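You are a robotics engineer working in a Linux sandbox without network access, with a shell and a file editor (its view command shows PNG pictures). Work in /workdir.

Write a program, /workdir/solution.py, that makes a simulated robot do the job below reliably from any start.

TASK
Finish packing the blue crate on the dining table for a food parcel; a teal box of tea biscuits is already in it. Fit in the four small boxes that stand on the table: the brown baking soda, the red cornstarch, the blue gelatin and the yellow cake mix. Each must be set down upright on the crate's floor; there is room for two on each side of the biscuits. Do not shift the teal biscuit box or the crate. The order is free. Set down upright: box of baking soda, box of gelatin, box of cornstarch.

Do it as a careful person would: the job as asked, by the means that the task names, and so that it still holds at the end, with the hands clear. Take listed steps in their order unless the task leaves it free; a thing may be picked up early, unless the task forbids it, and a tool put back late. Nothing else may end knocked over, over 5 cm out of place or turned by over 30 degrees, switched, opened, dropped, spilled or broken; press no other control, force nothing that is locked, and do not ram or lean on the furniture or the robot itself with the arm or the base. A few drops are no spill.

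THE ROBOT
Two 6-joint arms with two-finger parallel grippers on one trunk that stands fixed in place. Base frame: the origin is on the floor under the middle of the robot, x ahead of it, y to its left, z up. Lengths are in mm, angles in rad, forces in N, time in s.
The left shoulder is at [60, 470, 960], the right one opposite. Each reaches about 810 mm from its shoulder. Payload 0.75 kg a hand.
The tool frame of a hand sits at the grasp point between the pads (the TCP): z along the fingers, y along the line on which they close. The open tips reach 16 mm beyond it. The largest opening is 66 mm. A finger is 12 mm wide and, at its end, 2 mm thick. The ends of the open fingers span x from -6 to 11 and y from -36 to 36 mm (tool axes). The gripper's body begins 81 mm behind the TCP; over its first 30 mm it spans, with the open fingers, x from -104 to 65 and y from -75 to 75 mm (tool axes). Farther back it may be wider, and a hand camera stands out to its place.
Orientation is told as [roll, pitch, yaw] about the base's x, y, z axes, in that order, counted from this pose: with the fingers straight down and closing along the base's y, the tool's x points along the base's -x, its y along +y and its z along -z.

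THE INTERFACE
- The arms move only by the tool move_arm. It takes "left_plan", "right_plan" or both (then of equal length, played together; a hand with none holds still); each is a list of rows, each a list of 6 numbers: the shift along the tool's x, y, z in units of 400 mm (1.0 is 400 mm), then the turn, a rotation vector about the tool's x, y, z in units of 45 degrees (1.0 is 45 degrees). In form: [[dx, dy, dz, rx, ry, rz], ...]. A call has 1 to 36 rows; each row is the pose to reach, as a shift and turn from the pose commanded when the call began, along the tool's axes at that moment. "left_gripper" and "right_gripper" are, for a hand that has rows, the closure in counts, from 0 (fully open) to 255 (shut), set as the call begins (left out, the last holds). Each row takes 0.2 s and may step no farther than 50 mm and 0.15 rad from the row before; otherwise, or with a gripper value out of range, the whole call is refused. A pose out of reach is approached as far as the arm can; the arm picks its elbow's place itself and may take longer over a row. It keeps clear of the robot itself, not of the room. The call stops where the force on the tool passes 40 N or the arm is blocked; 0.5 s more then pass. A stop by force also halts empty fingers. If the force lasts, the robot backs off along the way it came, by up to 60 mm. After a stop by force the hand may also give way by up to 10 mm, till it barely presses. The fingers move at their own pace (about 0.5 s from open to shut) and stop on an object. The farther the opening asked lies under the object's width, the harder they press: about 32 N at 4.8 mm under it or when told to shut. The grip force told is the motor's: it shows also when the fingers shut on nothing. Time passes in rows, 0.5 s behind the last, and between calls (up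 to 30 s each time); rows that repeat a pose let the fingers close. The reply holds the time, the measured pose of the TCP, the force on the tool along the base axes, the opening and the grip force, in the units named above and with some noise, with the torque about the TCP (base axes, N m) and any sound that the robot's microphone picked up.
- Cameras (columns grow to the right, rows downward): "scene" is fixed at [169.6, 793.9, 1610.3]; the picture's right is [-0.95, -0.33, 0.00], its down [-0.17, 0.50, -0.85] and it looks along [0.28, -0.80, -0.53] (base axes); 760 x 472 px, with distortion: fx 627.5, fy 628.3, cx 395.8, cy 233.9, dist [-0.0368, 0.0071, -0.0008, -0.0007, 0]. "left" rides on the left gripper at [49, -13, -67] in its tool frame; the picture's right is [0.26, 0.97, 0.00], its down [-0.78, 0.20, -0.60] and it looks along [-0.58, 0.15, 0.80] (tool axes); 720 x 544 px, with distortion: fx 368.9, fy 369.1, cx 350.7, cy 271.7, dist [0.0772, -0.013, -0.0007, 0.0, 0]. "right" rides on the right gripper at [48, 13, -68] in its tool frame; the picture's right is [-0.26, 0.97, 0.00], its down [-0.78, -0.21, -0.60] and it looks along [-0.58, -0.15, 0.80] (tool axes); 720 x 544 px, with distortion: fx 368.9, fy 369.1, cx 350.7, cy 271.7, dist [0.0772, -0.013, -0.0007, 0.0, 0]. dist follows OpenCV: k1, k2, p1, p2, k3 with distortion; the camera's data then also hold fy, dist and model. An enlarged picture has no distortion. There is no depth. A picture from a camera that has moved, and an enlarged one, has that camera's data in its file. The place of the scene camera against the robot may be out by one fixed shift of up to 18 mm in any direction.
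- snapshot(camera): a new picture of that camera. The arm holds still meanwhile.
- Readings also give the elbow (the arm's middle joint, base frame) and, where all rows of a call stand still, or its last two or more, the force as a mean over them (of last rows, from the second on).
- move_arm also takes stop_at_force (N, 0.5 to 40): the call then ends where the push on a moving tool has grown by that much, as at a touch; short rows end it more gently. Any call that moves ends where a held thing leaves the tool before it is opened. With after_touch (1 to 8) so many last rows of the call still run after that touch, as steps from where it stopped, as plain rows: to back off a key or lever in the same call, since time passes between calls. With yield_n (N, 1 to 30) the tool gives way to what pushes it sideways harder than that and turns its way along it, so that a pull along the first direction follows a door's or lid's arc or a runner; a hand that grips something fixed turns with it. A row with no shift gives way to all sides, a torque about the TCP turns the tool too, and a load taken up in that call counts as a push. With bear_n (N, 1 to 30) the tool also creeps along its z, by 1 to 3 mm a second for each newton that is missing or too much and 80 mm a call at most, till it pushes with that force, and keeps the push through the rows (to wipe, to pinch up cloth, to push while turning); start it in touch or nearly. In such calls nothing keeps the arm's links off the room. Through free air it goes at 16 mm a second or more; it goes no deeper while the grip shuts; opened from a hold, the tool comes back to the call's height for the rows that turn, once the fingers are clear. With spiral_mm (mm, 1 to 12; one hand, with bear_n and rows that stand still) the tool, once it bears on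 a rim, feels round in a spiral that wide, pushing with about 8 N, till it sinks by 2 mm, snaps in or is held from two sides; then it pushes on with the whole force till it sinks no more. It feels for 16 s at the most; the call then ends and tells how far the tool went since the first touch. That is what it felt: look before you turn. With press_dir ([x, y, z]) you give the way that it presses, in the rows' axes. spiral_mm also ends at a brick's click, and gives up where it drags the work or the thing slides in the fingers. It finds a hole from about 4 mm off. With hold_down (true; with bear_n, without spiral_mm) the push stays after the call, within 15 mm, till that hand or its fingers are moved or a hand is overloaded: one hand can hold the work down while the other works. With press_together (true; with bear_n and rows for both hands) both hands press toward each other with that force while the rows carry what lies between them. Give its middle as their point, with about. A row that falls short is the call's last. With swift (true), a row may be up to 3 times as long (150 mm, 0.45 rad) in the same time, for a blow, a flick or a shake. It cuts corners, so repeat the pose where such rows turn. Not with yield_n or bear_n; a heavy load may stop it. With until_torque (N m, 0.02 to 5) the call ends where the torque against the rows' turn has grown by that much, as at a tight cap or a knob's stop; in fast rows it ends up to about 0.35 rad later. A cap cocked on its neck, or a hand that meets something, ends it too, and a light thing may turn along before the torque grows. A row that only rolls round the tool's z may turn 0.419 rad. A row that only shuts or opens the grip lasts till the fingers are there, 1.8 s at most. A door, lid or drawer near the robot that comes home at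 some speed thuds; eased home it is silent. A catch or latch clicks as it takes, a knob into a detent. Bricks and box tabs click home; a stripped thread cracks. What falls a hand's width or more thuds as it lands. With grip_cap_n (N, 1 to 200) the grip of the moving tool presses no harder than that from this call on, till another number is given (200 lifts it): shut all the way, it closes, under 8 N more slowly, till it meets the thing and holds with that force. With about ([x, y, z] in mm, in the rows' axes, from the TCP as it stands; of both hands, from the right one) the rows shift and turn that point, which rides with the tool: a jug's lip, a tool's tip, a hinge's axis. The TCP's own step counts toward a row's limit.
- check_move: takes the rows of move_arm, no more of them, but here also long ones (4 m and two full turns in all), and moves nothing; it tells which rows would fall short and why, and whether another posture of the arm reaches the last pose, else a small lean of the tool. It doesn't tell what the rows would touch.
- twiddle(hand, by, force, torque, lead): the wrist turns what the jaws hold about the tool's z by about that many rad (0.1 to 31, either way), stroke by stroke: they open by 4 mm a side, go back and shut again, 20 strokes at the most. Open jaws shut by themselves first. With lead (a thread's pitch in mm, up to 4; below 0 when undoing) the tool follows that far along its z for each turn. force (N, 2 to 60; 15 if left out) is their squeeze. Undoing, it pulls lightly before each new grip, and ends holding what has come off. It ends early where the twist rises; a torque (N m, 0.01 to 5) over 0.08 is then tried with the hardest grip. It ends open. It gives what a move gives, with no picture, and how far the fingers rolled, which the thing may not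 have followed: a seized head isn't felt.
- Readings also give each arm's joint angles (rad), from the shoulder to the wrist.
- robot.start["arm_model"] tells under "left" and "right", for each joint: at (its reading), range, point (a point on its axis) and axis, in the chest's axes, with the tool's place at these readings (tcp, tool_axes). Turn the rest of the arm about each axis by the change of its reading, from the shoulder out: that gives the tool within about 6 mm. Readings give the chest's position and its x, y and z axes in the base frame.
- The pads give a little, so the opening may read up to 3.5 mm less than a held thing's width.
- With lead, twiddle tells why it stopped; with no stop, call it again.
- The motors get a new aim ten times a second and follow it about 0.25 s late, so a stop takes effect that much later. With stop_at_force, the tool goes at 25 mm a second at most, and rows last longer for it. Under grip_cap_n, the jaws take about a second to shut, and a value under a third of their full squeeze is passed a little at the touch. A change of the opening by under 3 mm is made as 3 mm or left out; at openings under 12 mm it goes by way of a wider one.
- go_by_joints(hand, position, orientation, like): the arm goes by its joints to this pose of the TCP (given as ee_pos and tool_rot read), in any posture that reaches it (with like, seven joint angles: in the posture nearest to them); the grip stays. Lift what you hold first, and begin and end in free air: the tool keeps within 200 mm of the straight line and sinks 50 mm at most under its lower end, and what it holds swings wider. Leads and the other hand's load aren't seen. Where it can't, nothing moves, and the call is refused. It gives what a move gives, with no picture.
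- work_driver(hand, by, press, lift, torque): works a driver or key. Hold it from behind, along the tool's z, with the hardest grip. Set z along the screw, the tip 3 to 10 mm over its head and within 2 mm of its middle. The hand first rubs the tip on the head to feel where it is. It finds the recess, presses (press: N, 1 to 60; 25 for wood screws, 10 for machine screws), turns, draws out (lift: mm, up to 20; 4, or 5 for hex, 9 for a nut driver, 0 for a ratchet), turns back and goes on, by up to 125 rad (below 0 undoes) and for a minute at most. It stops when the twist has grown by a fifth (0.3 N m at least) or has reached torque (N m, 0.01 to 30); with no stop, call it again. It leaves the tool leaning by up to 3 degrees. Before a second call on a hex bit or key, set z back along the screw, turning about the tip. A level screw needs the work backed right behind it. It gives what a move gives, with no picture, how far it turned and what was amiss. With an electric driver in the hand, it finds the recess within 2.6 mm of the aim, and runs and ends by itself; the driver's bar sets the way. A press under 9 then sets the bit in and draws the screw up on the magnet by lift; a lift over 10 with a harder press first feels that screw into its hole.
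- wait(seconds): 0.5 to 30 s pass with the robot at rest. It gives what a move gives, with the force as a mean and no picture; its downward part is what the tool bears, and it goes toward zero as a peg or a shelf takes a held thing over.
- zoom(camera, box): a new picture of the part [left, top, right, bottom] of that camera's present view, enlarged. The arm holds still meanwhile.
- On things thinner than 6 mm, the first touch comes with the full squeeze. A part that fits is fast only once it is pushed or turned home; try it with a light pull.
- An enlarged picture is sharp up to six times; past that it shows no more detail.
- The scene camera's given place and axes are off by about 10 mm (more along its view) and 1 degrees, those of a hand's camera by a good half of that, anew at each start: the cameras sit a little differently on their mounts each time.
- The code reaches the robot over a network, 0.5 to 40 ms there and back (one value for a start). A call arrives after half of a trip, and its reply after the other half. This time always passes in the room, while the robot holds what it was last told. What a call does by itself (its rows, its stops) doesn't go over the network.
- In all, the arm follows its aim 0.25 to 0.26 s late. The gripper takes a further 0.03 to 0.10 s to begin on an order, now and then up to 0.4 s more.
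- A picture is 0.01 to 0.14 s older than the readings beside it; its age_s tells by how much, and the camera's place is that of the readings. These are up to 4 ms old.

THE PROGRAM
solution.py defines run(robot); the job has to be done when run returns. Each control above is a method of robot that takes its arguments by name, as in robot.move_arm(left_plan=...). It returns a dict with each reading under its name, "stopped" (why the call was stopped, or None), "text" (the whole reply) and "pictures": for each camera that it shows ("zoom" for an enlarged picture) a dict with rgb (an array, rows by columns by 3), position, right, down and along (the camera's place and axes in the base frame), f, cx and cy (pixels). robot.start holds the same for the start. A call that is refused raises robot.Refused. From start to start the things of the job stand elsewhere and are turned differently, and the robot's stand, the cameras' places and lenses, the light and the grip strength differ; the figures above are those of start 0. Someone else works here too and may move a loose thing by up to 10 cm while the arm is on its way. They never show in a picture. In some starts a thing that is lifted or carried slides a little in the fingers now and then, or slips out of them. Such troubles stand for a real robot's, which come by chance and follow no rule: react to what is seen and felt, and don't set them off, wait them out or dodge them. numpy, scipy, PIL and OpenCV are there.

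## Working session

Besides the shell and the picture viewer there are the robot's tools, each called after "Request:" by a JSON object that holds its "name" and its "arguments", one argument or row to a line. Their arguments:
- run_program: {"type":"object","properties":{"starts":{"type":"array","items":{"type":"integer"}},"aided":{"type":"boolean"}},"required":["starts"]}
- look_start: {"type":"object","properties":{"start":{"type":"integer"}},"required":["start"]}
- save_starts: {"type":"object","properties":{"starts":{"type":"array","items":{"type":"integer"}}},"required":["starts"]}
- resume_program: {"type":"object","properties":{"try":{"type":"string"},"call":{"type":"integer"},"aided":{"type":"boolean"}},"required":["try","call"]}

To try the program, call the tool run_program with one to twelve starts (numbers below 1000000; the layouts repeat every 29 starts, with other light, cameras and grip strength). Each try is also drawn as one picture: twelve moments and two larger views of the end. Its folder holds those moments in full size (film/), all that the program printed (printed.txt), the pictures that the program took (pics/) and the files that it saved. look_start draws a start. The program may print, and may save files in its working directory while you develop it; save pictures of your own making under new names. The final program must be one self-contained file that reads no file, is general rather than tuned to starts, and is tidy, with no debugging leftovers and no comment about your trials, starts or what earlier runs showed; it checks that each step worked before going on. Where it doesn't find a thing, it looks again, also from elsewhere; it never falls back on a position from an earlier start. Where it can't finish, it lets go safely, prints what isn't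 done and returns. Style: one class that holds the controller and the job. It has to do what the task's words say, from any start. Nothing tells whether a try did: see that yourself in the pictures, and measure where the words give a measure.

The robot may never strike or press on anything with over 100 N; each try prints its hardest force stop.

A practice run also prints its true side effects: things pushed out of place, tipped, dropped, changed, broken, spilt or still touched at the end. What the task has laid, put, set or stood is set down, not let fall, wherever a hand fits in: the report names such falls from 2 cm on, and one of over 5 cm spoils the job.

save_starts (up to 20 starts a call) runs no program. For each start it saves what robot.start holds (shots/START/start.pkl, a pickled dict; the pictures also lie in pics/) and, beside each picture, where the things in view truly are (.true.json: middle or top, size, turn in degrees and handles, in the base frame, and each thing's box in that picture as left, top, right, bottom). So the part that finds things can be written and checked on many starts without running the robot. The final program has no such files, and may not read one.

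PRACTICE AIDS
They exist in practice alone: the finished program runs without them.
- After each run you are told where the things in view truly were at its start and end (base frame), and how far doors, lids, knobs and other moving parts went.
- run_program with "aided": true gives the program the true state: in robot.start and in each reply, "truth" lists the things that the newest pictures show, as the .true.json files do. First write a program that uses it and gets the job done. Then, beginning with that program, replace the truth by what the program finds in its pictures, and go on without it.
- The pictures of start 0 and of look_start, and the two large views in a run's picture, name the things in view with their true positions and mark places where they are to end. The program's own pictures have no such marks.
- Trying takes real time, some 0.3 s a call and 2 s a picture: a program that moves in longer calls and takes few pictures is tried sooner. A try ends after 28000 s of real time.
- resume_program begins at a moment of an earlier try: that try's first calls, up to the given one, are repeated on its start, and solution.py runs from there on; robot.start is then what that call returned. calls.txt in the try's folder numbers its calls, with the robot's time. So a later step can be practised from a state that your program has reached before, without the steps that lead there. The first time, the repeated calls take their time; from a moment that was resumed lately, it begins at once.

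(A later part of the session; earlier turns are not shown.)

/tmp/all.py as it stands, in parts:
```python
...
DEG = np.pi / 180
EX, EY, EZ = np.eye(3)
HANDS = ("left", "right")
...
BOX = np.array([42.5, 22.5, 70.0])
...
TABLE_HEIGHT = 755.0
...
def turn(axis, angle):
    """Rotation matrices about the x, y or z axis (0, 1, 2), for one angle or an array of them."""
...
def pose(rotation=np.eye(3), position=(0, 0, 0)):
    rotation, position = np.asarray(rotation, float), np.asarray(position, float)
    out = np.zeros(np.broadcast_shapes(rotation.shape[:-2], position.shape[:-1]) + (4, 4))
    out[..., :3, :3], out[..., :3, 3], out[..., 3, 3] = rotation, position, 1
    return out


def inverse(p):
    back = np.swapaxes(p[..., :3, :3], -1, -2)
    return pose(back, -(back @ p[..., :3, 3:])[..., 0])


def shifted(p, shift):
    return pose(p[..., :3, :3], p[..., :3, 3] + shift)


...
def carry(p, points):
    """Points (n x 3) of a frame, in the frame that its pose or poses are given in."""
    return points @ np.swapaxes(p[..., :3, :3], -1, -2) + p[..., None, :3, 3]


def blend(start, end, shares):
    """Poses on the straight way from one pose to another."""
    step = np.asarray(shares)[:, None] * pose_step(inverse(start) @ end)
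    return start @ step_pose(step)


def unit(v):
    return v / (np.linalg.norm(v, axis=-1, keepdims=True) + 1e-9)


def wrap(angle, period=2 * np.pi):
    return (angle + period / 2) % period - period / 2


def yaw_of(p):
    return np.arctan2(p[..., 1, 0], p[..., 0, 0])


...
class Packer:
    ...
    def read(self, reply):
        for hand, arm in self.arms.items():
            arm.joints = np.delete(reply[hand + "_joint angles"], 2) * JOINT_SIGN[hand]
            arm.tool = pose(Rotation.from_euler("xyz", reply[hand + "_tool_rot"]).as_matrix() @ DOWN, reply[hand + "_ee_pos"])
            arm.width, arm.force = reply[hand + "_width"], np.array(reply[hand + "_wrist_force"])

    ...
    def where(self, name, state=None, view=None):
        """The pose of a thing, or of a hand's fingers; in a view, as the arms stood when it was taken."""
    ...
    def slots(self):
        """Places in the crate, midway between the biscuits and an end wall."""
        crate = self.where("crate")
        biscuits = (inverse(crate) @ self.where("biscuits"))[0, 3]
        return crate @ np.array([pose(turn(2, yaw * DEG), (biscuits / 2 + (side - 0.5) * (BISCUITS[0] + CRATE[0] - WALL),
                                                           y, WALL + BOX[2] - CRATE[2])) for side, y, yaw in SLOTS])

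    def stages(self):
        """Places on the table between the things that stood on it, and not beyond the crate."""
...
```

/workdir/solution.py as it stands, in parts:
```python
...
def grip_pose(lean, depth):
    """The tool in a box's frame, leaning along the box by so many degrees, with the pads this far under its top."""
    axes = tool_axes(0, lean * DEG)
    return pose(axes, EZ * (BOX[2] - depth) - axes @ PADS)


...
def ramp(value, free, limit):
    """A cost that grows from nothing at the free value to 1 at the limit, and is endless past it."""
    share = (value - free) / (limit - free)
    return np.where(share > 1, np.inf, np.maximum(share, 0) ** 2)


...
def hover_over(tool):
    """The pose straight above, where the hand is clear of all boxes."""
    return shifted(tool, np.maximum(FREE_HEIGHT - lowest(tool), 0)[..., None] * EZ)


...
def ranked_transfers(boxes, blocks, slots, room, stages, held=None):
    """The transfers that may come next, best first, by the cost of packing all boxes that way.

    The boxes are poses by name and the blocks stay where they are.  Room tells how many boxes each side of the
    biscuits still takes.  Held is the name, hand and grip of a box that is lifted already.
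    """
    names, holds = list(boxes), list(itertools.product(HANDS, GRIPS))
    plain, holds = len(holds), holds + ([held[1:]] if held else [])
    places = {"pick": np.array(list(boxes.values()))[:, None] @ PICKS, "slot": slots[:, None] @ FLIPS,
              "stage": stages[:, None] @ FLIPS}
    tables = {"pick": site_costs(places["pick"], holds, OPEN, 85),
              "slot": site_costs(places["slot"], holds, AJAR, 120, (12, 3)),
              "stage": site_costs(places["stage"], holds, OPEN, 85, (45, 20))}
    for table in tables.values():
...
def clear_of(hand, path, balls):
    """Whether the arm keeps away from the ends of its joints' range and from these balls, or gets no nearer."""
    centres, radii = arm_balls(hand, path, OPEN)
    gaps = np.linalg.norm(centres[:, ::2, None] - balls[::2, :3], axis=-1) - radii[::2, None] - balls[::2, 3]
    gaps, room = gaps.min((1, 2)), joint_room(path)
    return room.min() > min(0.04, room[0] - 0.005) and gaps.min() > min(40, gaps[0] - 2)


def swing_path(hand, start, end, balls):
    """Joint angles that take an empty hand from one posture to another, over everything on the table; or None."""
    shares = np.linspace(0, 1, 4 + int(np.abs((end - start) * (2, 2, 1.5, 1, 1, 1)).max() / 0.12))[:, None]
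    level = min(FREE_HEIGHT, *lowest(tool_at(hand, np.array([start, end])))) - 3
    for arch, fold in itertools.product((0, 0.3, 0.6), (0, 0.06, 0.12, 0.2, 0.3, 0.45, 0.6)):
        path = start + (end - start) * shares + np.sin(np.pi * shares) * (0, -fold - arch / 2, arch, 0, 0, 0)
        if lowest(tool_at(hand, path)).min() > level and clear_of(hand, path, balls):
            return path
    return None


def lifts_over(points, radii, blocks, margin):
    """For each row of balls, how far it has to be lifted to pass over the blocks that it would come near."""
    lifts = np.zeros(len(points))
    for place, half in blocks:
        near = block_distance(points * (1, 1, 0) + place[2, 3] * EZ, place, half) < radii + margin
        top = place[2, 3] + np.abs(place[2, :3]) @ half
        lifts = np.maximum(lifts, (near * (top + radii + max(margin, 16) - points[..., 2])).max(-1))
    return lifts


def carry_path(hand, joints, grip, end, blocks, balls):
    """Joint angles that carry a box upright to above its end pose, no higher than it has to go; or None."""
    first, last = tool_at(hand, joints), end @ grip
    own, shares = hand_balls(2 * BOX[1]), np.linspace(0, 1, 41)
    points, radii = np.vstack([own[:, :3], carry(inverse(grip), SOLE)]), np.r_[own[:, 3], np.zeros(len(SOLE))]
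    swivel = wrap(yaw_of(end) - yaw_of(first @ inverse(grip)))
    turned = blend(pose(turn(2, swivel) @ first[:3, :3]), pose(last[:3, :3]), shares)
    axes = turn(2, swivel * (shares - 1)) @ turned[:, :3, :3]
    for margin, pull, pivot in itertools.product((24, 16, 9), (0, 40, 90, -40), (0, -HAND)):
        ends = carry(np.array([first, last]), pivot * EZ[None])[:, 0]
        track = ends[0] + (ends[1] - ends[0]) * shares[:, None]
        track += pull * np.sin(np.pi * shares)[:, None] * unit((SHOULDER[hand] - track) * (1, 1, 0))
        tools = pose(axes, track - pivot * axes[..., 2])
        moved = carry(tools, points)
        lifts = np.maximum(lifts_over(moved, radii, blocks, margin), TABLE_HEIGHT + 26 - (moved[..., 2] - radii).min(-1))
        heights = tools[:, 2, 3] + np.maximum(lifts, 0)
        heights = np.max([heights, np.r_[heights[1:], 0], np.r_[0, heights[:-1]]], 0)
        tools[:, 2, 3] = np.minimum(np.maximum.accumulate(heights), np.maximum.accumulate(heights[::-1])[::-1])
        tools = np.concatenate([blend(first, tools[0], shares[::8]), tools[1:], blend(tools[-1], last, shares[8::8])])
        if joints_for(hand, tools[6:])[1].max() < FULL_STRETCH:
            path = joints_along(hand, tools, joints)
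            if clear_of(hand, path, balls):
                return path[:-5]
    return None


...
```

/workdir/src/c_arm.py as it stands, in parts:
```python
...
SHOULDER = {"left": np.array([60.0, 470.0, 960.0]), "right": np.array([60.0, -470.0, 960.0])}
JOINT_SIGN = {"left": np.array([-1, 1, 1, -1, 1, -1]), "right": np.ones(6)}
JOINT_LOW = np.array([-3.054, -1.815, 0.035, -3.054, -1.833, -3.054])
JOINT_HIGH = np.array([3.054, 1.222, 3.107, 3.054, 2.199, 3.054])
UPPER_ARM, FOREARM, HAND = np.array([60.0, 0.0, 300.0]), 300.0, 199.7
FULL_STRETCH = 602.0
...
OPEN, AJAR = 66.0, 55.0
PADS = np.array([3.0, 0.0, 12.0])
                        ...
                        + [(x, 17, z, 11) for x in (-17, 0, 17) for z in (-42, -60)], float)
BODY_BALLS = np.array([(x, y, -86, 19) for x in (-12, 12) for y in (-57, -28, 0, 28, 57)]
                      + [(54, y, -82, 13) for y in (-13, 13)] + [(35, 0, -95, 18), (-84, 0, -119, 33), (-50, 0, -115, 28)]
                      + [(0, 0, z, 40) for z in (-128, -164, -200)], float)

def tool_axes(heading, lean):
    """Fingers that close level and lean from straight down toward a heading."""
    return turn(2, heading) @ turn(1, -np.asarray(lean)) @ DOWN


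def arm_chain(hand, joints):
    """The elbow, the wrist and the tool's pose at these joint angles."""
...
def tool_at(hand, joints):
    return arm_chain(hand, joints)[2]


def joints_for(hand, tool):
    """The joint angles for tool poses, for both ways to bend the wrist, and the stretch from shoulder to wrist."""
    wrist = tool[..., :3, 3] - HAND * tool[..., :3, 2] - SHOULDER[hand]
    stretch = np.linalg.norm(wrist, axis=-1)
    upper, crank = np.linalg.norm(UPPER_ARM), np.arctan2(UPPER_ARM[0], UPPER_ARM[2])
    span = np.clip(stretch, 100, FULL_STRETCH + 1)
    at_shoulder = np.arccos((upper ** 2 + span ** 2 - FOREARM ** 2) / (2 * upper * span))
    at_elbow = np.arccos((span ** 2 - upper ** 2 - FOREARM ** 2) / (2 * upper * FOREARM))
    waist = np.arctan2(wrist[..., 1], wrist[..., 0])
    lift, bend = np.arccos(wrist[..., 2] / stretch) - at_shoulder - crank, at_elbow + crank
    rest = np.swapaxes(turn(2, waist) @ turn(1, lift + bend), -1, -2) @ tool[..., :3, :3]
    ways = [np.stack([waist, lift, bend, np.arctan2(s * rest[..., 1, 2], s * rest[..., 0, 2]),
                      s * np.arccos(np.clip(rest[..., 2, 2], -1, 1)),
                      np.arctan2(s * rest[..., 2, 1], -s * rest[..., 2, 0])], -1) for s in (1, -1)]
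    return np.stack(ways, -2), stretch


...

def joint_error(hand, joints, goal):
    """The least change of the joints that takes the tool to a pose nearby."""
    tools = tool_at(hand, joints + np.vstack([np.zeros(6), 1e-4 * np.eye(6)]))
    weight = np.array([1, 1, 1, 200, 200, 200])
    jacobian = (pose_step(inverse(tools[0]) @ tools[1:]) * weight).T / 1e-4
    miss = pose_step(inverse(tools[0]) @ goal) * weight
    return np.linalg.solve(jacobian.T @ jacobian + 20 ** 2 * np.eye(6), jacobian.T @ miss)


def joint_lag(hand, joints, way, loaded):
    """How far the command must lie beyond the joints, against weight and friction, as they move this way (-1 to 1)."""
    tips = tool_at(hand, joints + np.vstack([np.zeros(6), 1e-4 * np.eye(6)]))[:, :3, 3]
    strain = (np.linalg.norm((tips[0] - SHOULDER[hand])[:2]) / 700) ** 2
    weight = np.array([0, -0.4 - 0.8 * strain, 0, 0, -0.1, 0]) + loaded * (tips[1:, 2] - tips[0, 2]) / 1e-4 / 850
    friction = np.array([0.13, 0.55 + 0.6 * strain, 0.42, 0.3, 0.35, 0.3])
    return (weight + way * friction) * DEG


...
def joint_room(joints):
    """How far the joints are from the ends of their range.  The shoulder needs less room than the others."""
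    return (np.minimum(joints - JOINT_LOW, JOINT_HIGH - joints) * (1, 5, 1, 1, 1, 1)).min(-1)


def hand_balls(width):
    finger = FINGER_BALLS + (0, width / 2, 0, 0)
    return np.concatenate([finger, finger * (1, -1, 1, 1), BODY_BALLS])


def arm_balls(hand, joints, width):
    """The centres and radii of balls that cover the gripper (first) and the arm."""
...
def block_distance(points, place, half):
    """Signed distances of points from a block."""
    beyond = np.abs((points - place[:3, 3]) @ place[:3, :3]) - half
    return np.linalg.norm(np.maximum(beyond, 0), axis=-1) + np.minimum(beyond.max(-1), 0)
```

```bash
cd /workdir && grep -h '!!' runs/009_start*/log.txt runs/007*/log.txt | sed -e 's/^ *!! [0-9]* //' -e 's/[0-9.]\+/N/g' | sort | uniq -c | sort -rn | cut -c1-330; python - <<'E'
import pickle
c=pickle.load(open('/workdir/runs/009_start11/calls.pkl','rb'))
for i,(n,k,r) in enumerate(c):
    if 'out of reach' in r.get('text',''):
        print(i,list(r.keys())); print(r['text'][-500:]); break
E
grep -h -A12 'slipped' runs/009_start{5,7,9}/log.txt | grep -v -e follow | cut -c1-200 | head -70
```

```text
    184 move_arm stopped in row N (right hand): the force on the tool passed its limit at N N (the readings are from after the stop); the commanded pose is now the measured one []
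    113 move_arm None ['stops so far: N, the hardest at N N']
      3 move_arm stopped in row N (right hand): the held thing left the tool; the commanded pose is now the measured one []
      2 go_by_joints None ['stops so far: N, the hardest at N N']
      1 move_arm stopped in row N (right hand): the held thing left the tool; the commanded pose is now the measured one ['stops so far: N, the hardest at N N', 'stopped in row N (right hand): the held thing left the tool; the commanded pose is now the measured one']
      1 move_arm stopped in row N (right hand): the force on the tool passed its limit at N N (the readings are from after the stop); the commanded pose is now the measured one ['stops so far: N, the hardest at N N', 'stopped in row N (right hand): the force on the tool passed its limit at N N (the readings are from after the st
      1 move_arm stopped in row N (left hand): the held thing left the tool; the commanded pose is now the measured one []
      1 move_arm None ['heard: crack']
78 ['stopped', 'text', 'time_s', 'left_ee_pos', 'left_tool_rot', 'left_wrist_force', 'left_wrist_torque', 'left_width', 'left_grasp_force', 'left_joint angles', 'left_elbow', 'right_ee_pos', 'right_tool_rot', 'right_wrist_force', 'right_wrist_torque', 'right_width', 'right_grasp_force', 'right_joint angles', 'right_elbow', 'right hand out of reach, approached as far as the arm can', "right joints allow a turn about the tool's z of", 'chest position', 'chest axes', 'stops so far', 'truth', 'pictures']
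ght_width: 65.9
right_grasp_force: 0.1
right_joint angles: [0.784, 0.517, 0.0, 1.089, 1.408, -0.01, -1.323]
right_elbow: [202.0, -329.1, 1191.0]
right hand out of reach, approached as far as the arm can: row 17 (row 17: the arm can't take that pose from this posture; short by 11.0 mm and 0.017 rad)
right joints allow a turn about the tool's z of: [5.934, -6.109]
chest position: [0.0, -0.1, 960.0]
chest axes: [[1.0, 0.0, 0.0], [0.0, 1.0, 0.0], [0.0, 0.0, 1.0]]
stops so far: 4, the hardest at 40 N
```

```bash
cd /workdir && cp -r src /tmp/src_v1 && python - <<'E'
import re
p='src/c_arm.py'; s=open(p).read()
s=s.replace('''JOINT_LOW = np.array([-3.054, -1.815, 0.035, -3.054, -1.833, -3.054])
''','''# The wrist is kept bent one way: as it straightens, its two rolls come in line and the arm gets stuck.
JOINT_LOW = np.array([-3.054, -1.815, 0.035, -3.054, 0.14, -3.054])
''')
s=s.replace('''BODY_BALLS = np.array([(x, y, -86, 19) for x in (-12, 12) for y in (-57, -28, 0, 28, 57)]
                      + [(54, y, -82, 13) for y in (-13, 13)] + [(35, 0, -95, 18), (-84, 0, -119, 33), (-50, 0, -115, 28)]
                      + [(0, 0, z, 40) for z in (-128, -164, -200)], float)''','''BODY_BALLS = np.array([(x, y, -86, 19) for x in (-12, 12) for y in (-57, -28, 0, 28, 57)]
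                      + [(54, -13, -82, 13), (54, 13, -82, 13), (35, 0, -95, 18), (-84, 0, -119, 33)]
                      + [(-50, 0, -115, 28)] + [(0, 0, z, 40) for z in (-128, -164, -200)], float)''')
a=s.index('def joints_for'); b=s.index('def joint_error')
s=s[:a]+'''def stretch_to(hand, tool):
    """The distance from the shoulder to the wrist at these tool poses."""
    return np.linalg.norm(tool[..., :3, 3] - HAND * tool[..., :3, 2] - SHOULDER[hand], axis=-1)


def joints_for(hand, tool):
    """The joint angles for tool poses."""
    wrist, stretch = tool[..., :3, 3] - HAND * tool[..., :3, 2] - SHOULDER[hand], stretch_to(hand, tool)
    upper, crank = np.linalg.norm(UPPER_ARM), np.arctan2(UPPER_ARM[0], UPPER_ARM[2])
    span = np.clip(stretch, 100, FULL_STRETCH + 1)
    at_shoulder = np.arccos((upper ** 2 + span ** 2 - FOREARM ** 2) / (2 * upper * span))
    at_elbow = np.arccos((span ** 2 - upper ** 2 - FOREARM ** 2) / (2 * upper * FOREARM))
    waist = np.arctan2(wrist[..., 1], wrist[..., 0])
    lift, bend = np.arccos(wrist[..., 2] / stretch) - at_shoulder - crank, at_elbow + crank
    rest = np.swapaxes(turn(2, waist) @ turn(1, lift + bend), -1, -2) @ tool[..., :3, :3]
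    return np.stack([waist, lift, bend, np.arctan2(rest[..., 1, 2], rest[..., 0, 2]),
                     np.arccos(np.clip(rest[..., 2, 2], -1, 1)), np.arctan2(rest[..., 2, 1], -rest[..., 2, 0])], -1)


def joints_along(hand, tools):
    """The joint angles that follow a row of tool poses without a jump."""
    return np.unwrap(joints_for(hand, tools), axis=0)


def strain_at(hand, joints):
    """The lever that arm and load have on the shoulder: how far out the elbow, the wrist and the tool are, summed."""
    elbow, wrist, tool = arm_chain(hand, joints)
    return np.linalg.norm((np.array([elbow, wrist, tool[..., :3, 3]]) - SHOULDER[hand])[..., :2], axis=-1).sum(0)


'''+s[b:]
s=s.replace('''def joint_lag(hand, joints, way, loaded):
    """How far the command must lie beyond the joints, against weight and friction, as they move this way (-1 to 1)."""
    tips = tool_at(hand, joints + np.vstack([np.zeros(6), 1e-4 * np.eye(6)]))[:, :3, 3]
    strain = (np.linalg.norm((tips[0] - SHOULDER[hand])[:2]) / 700) ** 2
    weight = np.array([0, -0.4 - 0.8 * strain, 0, 0, -0.1, 0]) + loaded * (tips[1:, 2] - tips[0, 2]) / 1e-4 / 850
    friction = np.array([0.13, 0.55 + 0.6 * strain, 0.42, 0.3, 0.35, 0.3])''','''def joint_lag(hand, joints, way, load):
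    """How far the command must lie beyond the joints as they move this way (-1 to 1), with this share of a box."""
    tips = tool_at(hand, joints + np.vstack([np.zeros(6), 1e-4 * np.eye(6)]))[:, :3, 3]
    reach = (np.linalg.norm((tips[0] - SHOULDER[hand])[:2]) / 700) ** 2
    weight = np.array([0, -0.4 - 0.8 * reach, 0, 0, -0.1, 0]) + load * (tips[1:, 2] - tips[0, 2]) / 1e-4 / 850
    friction = np.array([0.13, 0.55 + 0.6 * reach, 0.42, 0.3, 0.35, 0.3])''')
s=s.replace('''    """How far the joints are from the ends of their range.  The shoulder needs less room than the others."""
    return (np.minimum(joints - JOINT_LOW, JOINT_HIGH - joints) * (1, 5, 1, 1, 1, 1)).min(-1)''','''    """How far the joints are from the ends of their range.  Those that move little need less room than the others."""
    return (np.minimum(joints - JOINT_LOW, JOINT_HIGH - joints) * (1, 5, 1, 1, 2, 1)).min(-1)''')
open(p,'w').write(s)
E
cat > src/d_plan.py <<'E'


# ---------------------------------------------------------------------------------------------------------------------
# Planning
#
# An arm reaches far only with its fingers leaning outward, and far out its shoulder can hold a box but not raise it.
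# So a box may be dragged nearer first, or be set down on the table on its way, for the other hand or another grip.


def grip_pose(lean, depth):
    """The tool in a box's frame, leaning along the box by so many degrees, with the pads this far under its top."""
    axes = tool_axes(0, lean * DEG)
    return pose(axes, EZ * (BOX[2] - depth) - axes @ PADS)


GRIPS = [grip_pose(*grip) for grip in ((0, 32), (15, 32), (30, 32), (45, 30), (55, 28), (64, 25), (72, 22))]
HOLDS = list(itertools.product(HANDS, GRIPS))
FLIPS = pose(turn(2, [0, np.pi]))
# A box that no square grip reaches is taken askew near its end, and turns as the fingers shut: degrees, mm, cost.
SKEWS = np.array([(0, 0, 0)] + [(s * angle, offset, cost) for s in (-1, 1)
                                for angle, offset, cost in ((8, 0, 1), (15, 17, 2), (23, 24, 4), (30, 25, 7))])
PICKS = (FLIPS[:, None] @ pose(turn(2, SKEWS[:, 0] * DEG), -SKEWS[:, 1:2] * EX))
# Places in the crate: side of the biscuits (-1 or 1), mm along them, degrees.
SLOTS = np.array([(side, s * y, t * yaw) for side in (-1, 1) for s in (-1, 1) for t in (-1, 1)
                  for y, yaw in ((27, 0), (45, 0), (60, 0), (20, 60), (37, 60)) if yaw or t > 0], float)
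SOLE = np.array(list(itertools.product(np.linspace(-1, 1, 7), np.linspace(-1, 1, 4), [-1]))) * BOX
FREE_HEIGHT = TABLE_HEIGHT + 2 * BOX[2] + 28
TRANSFER_COST, GIVE_UP_COST = 2.0, 1000.0


def ramp(value, free, limit):
    """A cost that grows from nothing at the free value to 1 at the limit, and is endless past it."""
    share = (value - free) / (limit - free)
    return np.where(share > 1, np.inf, np.maximum(share, 0) ** 2)


def lowest(tool, width=OPEN):
    balls = hand_balls(width)
    return (carry(tool, balls[:, :3])[..., 2] - balls[:, 3]).min(-1)


def hover_over(tool):
    """The pose straight above, where the hand is clear of all boxes."""
    return shifted(tool, np.maximum(FREE_HEIGHT - lowest(tool), 0)[..., None] * EZ)


def posture_costs(hand, tools, rise):
    """How awkward these poses are for the arm, which must also get straight above them; and their strain."""
    joints, stretch = joints_for(hand, tools), stretch_to(hand, tools)
    farthest = np.maximum(stretch, stretch_to(hand, shifted(tools, rise * EZ)))
    aside, strain = wrap(np.arctan2(-tools[..., 0, 1], tools[..., 1, 1]) - joints[..., 0]), strain_at(hand, joints)
    return (2 * ramp(farthest, 565, FULL_STRETCH - 2) + ramp(stretch, 320, 250) + 4 * ramp(strain, 1460, 1720)
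            + ramp(joint_room(joints), 0.5, 0.12) + 0.15 * (aside / 1.57) ** 2 + 0.3 * (1 + tools[..., 2, 2]) ** 2,
            strain)


def site_costs(places, holds, width, rise, gap=None):
    """By place of a box and by hold: the postures' costs, their strain, and a function for what a block adds."""
    tools = places[..., None, :, :] @ np.array([grip for _, grip in holds])
    base, strain = np.stack([posture_costs(hand, tools[..., k, :, :], rise) for k, (hand, _) in enumerate(holds)], -1)
    usable, balls = np.isfinite(base), hand_balls(width)
    tools, soles = tools[usable], carry(places, SOLE + 30 * EZ)

    def hindrance(block):
        cost, gaps = np.zeros(base.shape), np.full(len(tools), np.inf)
        near = block_distance(carry(tools, -90 * EZ[None])[:, 0], *block) < 170
        gaps[near] = (block_distance(carry(tools[near], balls[:, :3]), *block) - balls[:, 3]).min(-1)
        cost[usable] = 1.5 * ramp(gaps, 16, 2)
        return cost + 2 * ramp(block_distance(soles, *block).min(-1), *gap)[..., None] if gap else cost

    return Record(base=base, strain=strain, hindrance=hindrance)


def ranked_transfers(boxes, blocks, slots, stages, strength, doubts, held=None):
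    """The transfers that may come next, best first, by the cost of packing all boxes that way.

    The boxes are poses by name, and the blocks stay where they are.  Strength is the most strain at which a box can
    be raised.  Doubts are added costs by name and hold.  Held is the name, hand and grip of a box in the air.
    """
    names, holds, plain = list(boxes), HOLDS + ([held[1:]] if held else []), len(HOLDS)
    places = {"pick": np.array(list(boxes.values()))[:, None, None] @ PICKS, "slot": slots[:, None] @ FLIPS,
              "stage": stages.places[:, None] @ FLIPS}
    tables = {"pick": site_costs(places["pick"], holds, OPEN, 85),
              "slot": site_costs(places["slot"], holds, AJAR, 120, (12, 5)),
              "stage": site_costs(places["stage"], holds, OPEN, 85, (45, 18))}
    for table in tables.values():
        table.base = table.base + sum(table.hindrance(block) for block in blocks)
        table.lift = ramp(table.strain, strength - 70, strength)
    tables["stage"].base += stages.costs[:, None, None]
    tables["pick"].base += TRANSFER_COST + SKEWS[:, 2:]
    tables["pick"].base[..., :plain] += np.array([doubts[name] for name in names])[:, None, None]
    tables["pick"].base[..., plain:] = tables["pick"].lift[:, :, SKEWS[:, 1] > 0] = np.inf

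    @functools.cache
    def hindrance(kind, other):
        return tables[kind].hindrance((boxes[other] if other in boxes else slots[other], BOX))

    @functools.cache
    def drags(name, flip):
        """The places on the table to which a box may be dragged, as indices, and what the way costs."""
        step = inverse(boxes[name] @ FLIPS[flip]) @ places["stage"].reshape(-1, 4, 4)
        costs = 0.5 * ramp(np.linalg.norm(step[:, :3, 3], axis=-1), 0, 140) + 0.5 * ramp(np.abs(yaw_of(step)), 0, 1.2)
        return np.flatnonzero(np.isfinite(costs)), costs[np.isfinite(costs), None]

    def outlook(name, waiting, filled):
        """The costs of gripping a box to lift or drag it, and of setting it down with all that is to come after."""
        rest, k = waiting - {name}, names.index(name)
        pick, slot, stage = (table.base + sum(hindrance(kind, other) for other in rest | filled)
                             for kind, table in tables.items())
        for n in np.flatnonzero(np.isfinite(slot).any((1, 2))):
            slot[n] += cheapest(rest, filled | {int(n)})
        direct = holding = slot.min((0, 1))
        arrive, leave = stage.min(1), (stage + tables["stage"].lift).min(1)
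        for _ in range(2):
            standing = TRANSFER_COST + (leave + holding)[:, :plain].min(1, keepdims=True)
            holding = np.minimum(direct, (arrive + standing).min(0))
        put = (stage + standing[:, None]).reshape(-1, len(holds))
        dragged = [put[ends] + costs for ends, costs in (drags(name, flip) for flip in (0, 1))]
        lift = pick[k] + tables["pick"].lift[k]
        best = min((lift + holding).min(), *((pick[k, flip] + each.min(0, initial=np.inf)).min()
                                             for flip, each in enumerate(dragged)))
        return Record(lift=lift, drag=pick[k], slot=slot, put=put, stage=stage, dragged=dragged, best=best)

    @functools.cache
    def cheapest(waiting, filled):
        return min([GIVE_UP_COST * len(waiting)] + [outlook(name, waiting, filled).best for name in waiting])

    def options(name, k, costs):
        """Each way to move a box with one hold: where it is gripped, the cost of that, and the ends with theirs."""
        ends = np.concatenate([places["slot"], places["stage"]]).reshape(-1, 4, 4)
        if held:
            anywhere = np.minimum(costs.put[:, k], 4 * GIVE_UP_COST + costs.stage[..., k].ravel())
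            yield False, boxes[name], 0, ends, np.r_[costs.slot[..., k].ravel(), anywhere]
            return
        for flip, starts in enumerate(places["pick"][names.index(name)]):
            lift, drag = costs.lift[flip, :, k], costs.drag[flip, :, k]
            yield False, starts[lift.argmin()], lift.min(), ends, np.r_[costs.slot[..., k].ravel(), costs.put[:, k]]
            yield (True, starts[drag.argmin()], drag.min(), ends[2 * len(slots) + drags(name, flip)[0]],
                   costs.dragged[flip][:, k])

    transfers = []
    for name in held[:1] if held else names:
        costs = outlook(name, frozenset(names), frozenset())
        for k in [plain] if held else range(plain):
            for drags_it, start, cost, ends, onward in options(name, k, costs):
                transfers += [Record(name=name, hold=k, hand=holds[k][0], grip=holds[k][1], start=start, end=ends[n],
                                     drags=drags_it, packs=n < 2 * len(slots) and not drags_it, cost=cost + onward[n])
                              for n in np.argsort(onward)[:60 if held else 6]]
    return sorted((each for each in transfers if np.isfinite(each.cost)), key=lambda each: each.cost)


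def clear_of(hand, path, balls):
    """Whether the arm keeps away from the ends of its joints' range and from these balls, or gets no nearer."""
    centres, radii = arm_balls(hand, path, OPEN)
    gaps = np.linalg.norm(centres[:, ::2, None] - balls[::2, :3], axis=-1) - radii[::2, None] - balls[::2, 3]
    gaps, room = gaps.min((1, 2)), joint_room(path)
    return room.min() > min(0.04, room[0] - 0.005) and gaps.min() > min(40, gaps[0] - 2)


def swing_path(hand, start, end, balls):
    """Joint angles that take an empty hand from one posture to another, over everything on the table; or None."""
    shares = np.linspace(0, 1, 4 + int(np.abs((end - start) * (2, 2, 1.5, 1, 1, 1)).max() / 0.12))[:, None]
    level = min(FREE_HEIGHT, *lowest(tool_at(hand, np.array([start, end])))) - 3
    for arch, fold in itertools.product((0, 0.3, 0.6), (0, 0.06, 0.12, 0.2, 0.3, 0.45, 0.6)):
        path = start + (end - start) * shares + np.sin(np.pi * shares) * (0, -fold - arch / 2, arch, 0, 0, 0)
        if lowest(tool_at(hand, path)).min() > level and clear_of(hand, path, balls):
            return path
    return None


def loaded_balls(grip):
    """The centres and radii of balls that cover the hand and the foot of the box in it, in the tool's frame."""
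    own = hand_balls(2 * BOX[1])
    return np.vstack([own[:, :3], carry(inverse(grip), SOLE)]), np.r_[own[:, 3], np.zeros(len(SOLE))]


def lifts_over(points, radii, blocks, margin):
    """For each row of balls, how far it has to be lifted to pass over the blocks that it would come near."""
    lifts = np.zeros(len(points))
    for place, half in blocks:
        near = block_distance(points * (1, 1, 0) + place[2, 3] * EZ, place, half) < radii + margin
        top = place[2, 3] + np.abs(place[2, :3]) @ half
        lifts = np.maximum(lifts, (near * (top + radii + max(margin, 16) - points[..., 2])).max(-1))
    return lifts


def can_drag(hand, first, grip, end, blocks, balls):
    """Whether a box can be dragged straight from this pose of the tool to its end pose."""
    tools, (points, radii) = blend(first, end @ grip, np.linspace(0, 1, 13)), loaded_balls(grip)
    gaps = np.min([(block_distance(carry(tools, points), *block) - radii).min(-1) for block in blocks], 0)
    return (gaps.min() > min(14, gaps[0] - 1) and stretch_to(hand, tools).max() < FULL_STRETCH
            and clear_of(hand, joints_along(hand, tools), balls))


def carry_path(hand, first, grip, end, blocks, balls, strength):
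    """Joint angles that carry a box upright to above its end pose, no higher than it has to go; or None."""
    last, shares, (points, radii) = end @ grip, np.linspace(0, 1, 41), loaded_balls(grip)
    swivel = wrap(yaw_of(end) - yaw_of(first @ inverse(grip)))
    turned = blend(pose(turn(2, swivel) @ first[:3, :3]), pose(last[:3, :3]), shares)
    axes = turn(2, swivel * (shares - 1)) @ turned[:, :3, :3]
    for margin, pull, pivot in itertools.product((24, 16, 9), (0, 40, 90, -40), (0, -HAND)):
        ends = carry(np.array([first, last]), pivot * EZ[None])[:, 0]
        track = ends[0] + (ends[1] - ends[0]) * shares[:, None]
        track += pull * np.sin(np.pi * shares)[:, None] * unit((SHOULDER[hand] - track) * (1, 1, 0))
        tools = pose(axes, track - pivot * axes[..., 2])
        moved = carry(tools, points)
        lifts = np.maximum(lifts_over(moved, radii, blocks, margin), TABLE_HEIGHT + 26 - moved[..., 2].min(-1))
        heights = tools[:, 2, 3] + np.maximum(lifts, 0)
        heights = np.max([heights, np.r_[heights[1:], 0], np.r_[0, heights[:-1]]], 0)
        tools[:, 2, 3] = np.minimum(np.maximum.accumulate(heights), np.maximum.accumulate(heights[::-1])[::-1])
        tools = np.concatenate([blend(first, tools[0], shares[::8]), tools[1:], blend(tools[-1], last, shares[8::8])])
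        path = joints_along(hand, tools)
        raised = np.maximum(-np.diff(path[:, 1]), 0)[strain_at(hand, path[1:]) > strength + 10].sum()
        if raised < 0.5 * DEG and stretch_to(hand, tools[6:]).max() < FULL_STRETCH and clear_of(hand, path, balls):
            return path[:-5]
    return None
E
```

```text
(no output)
```

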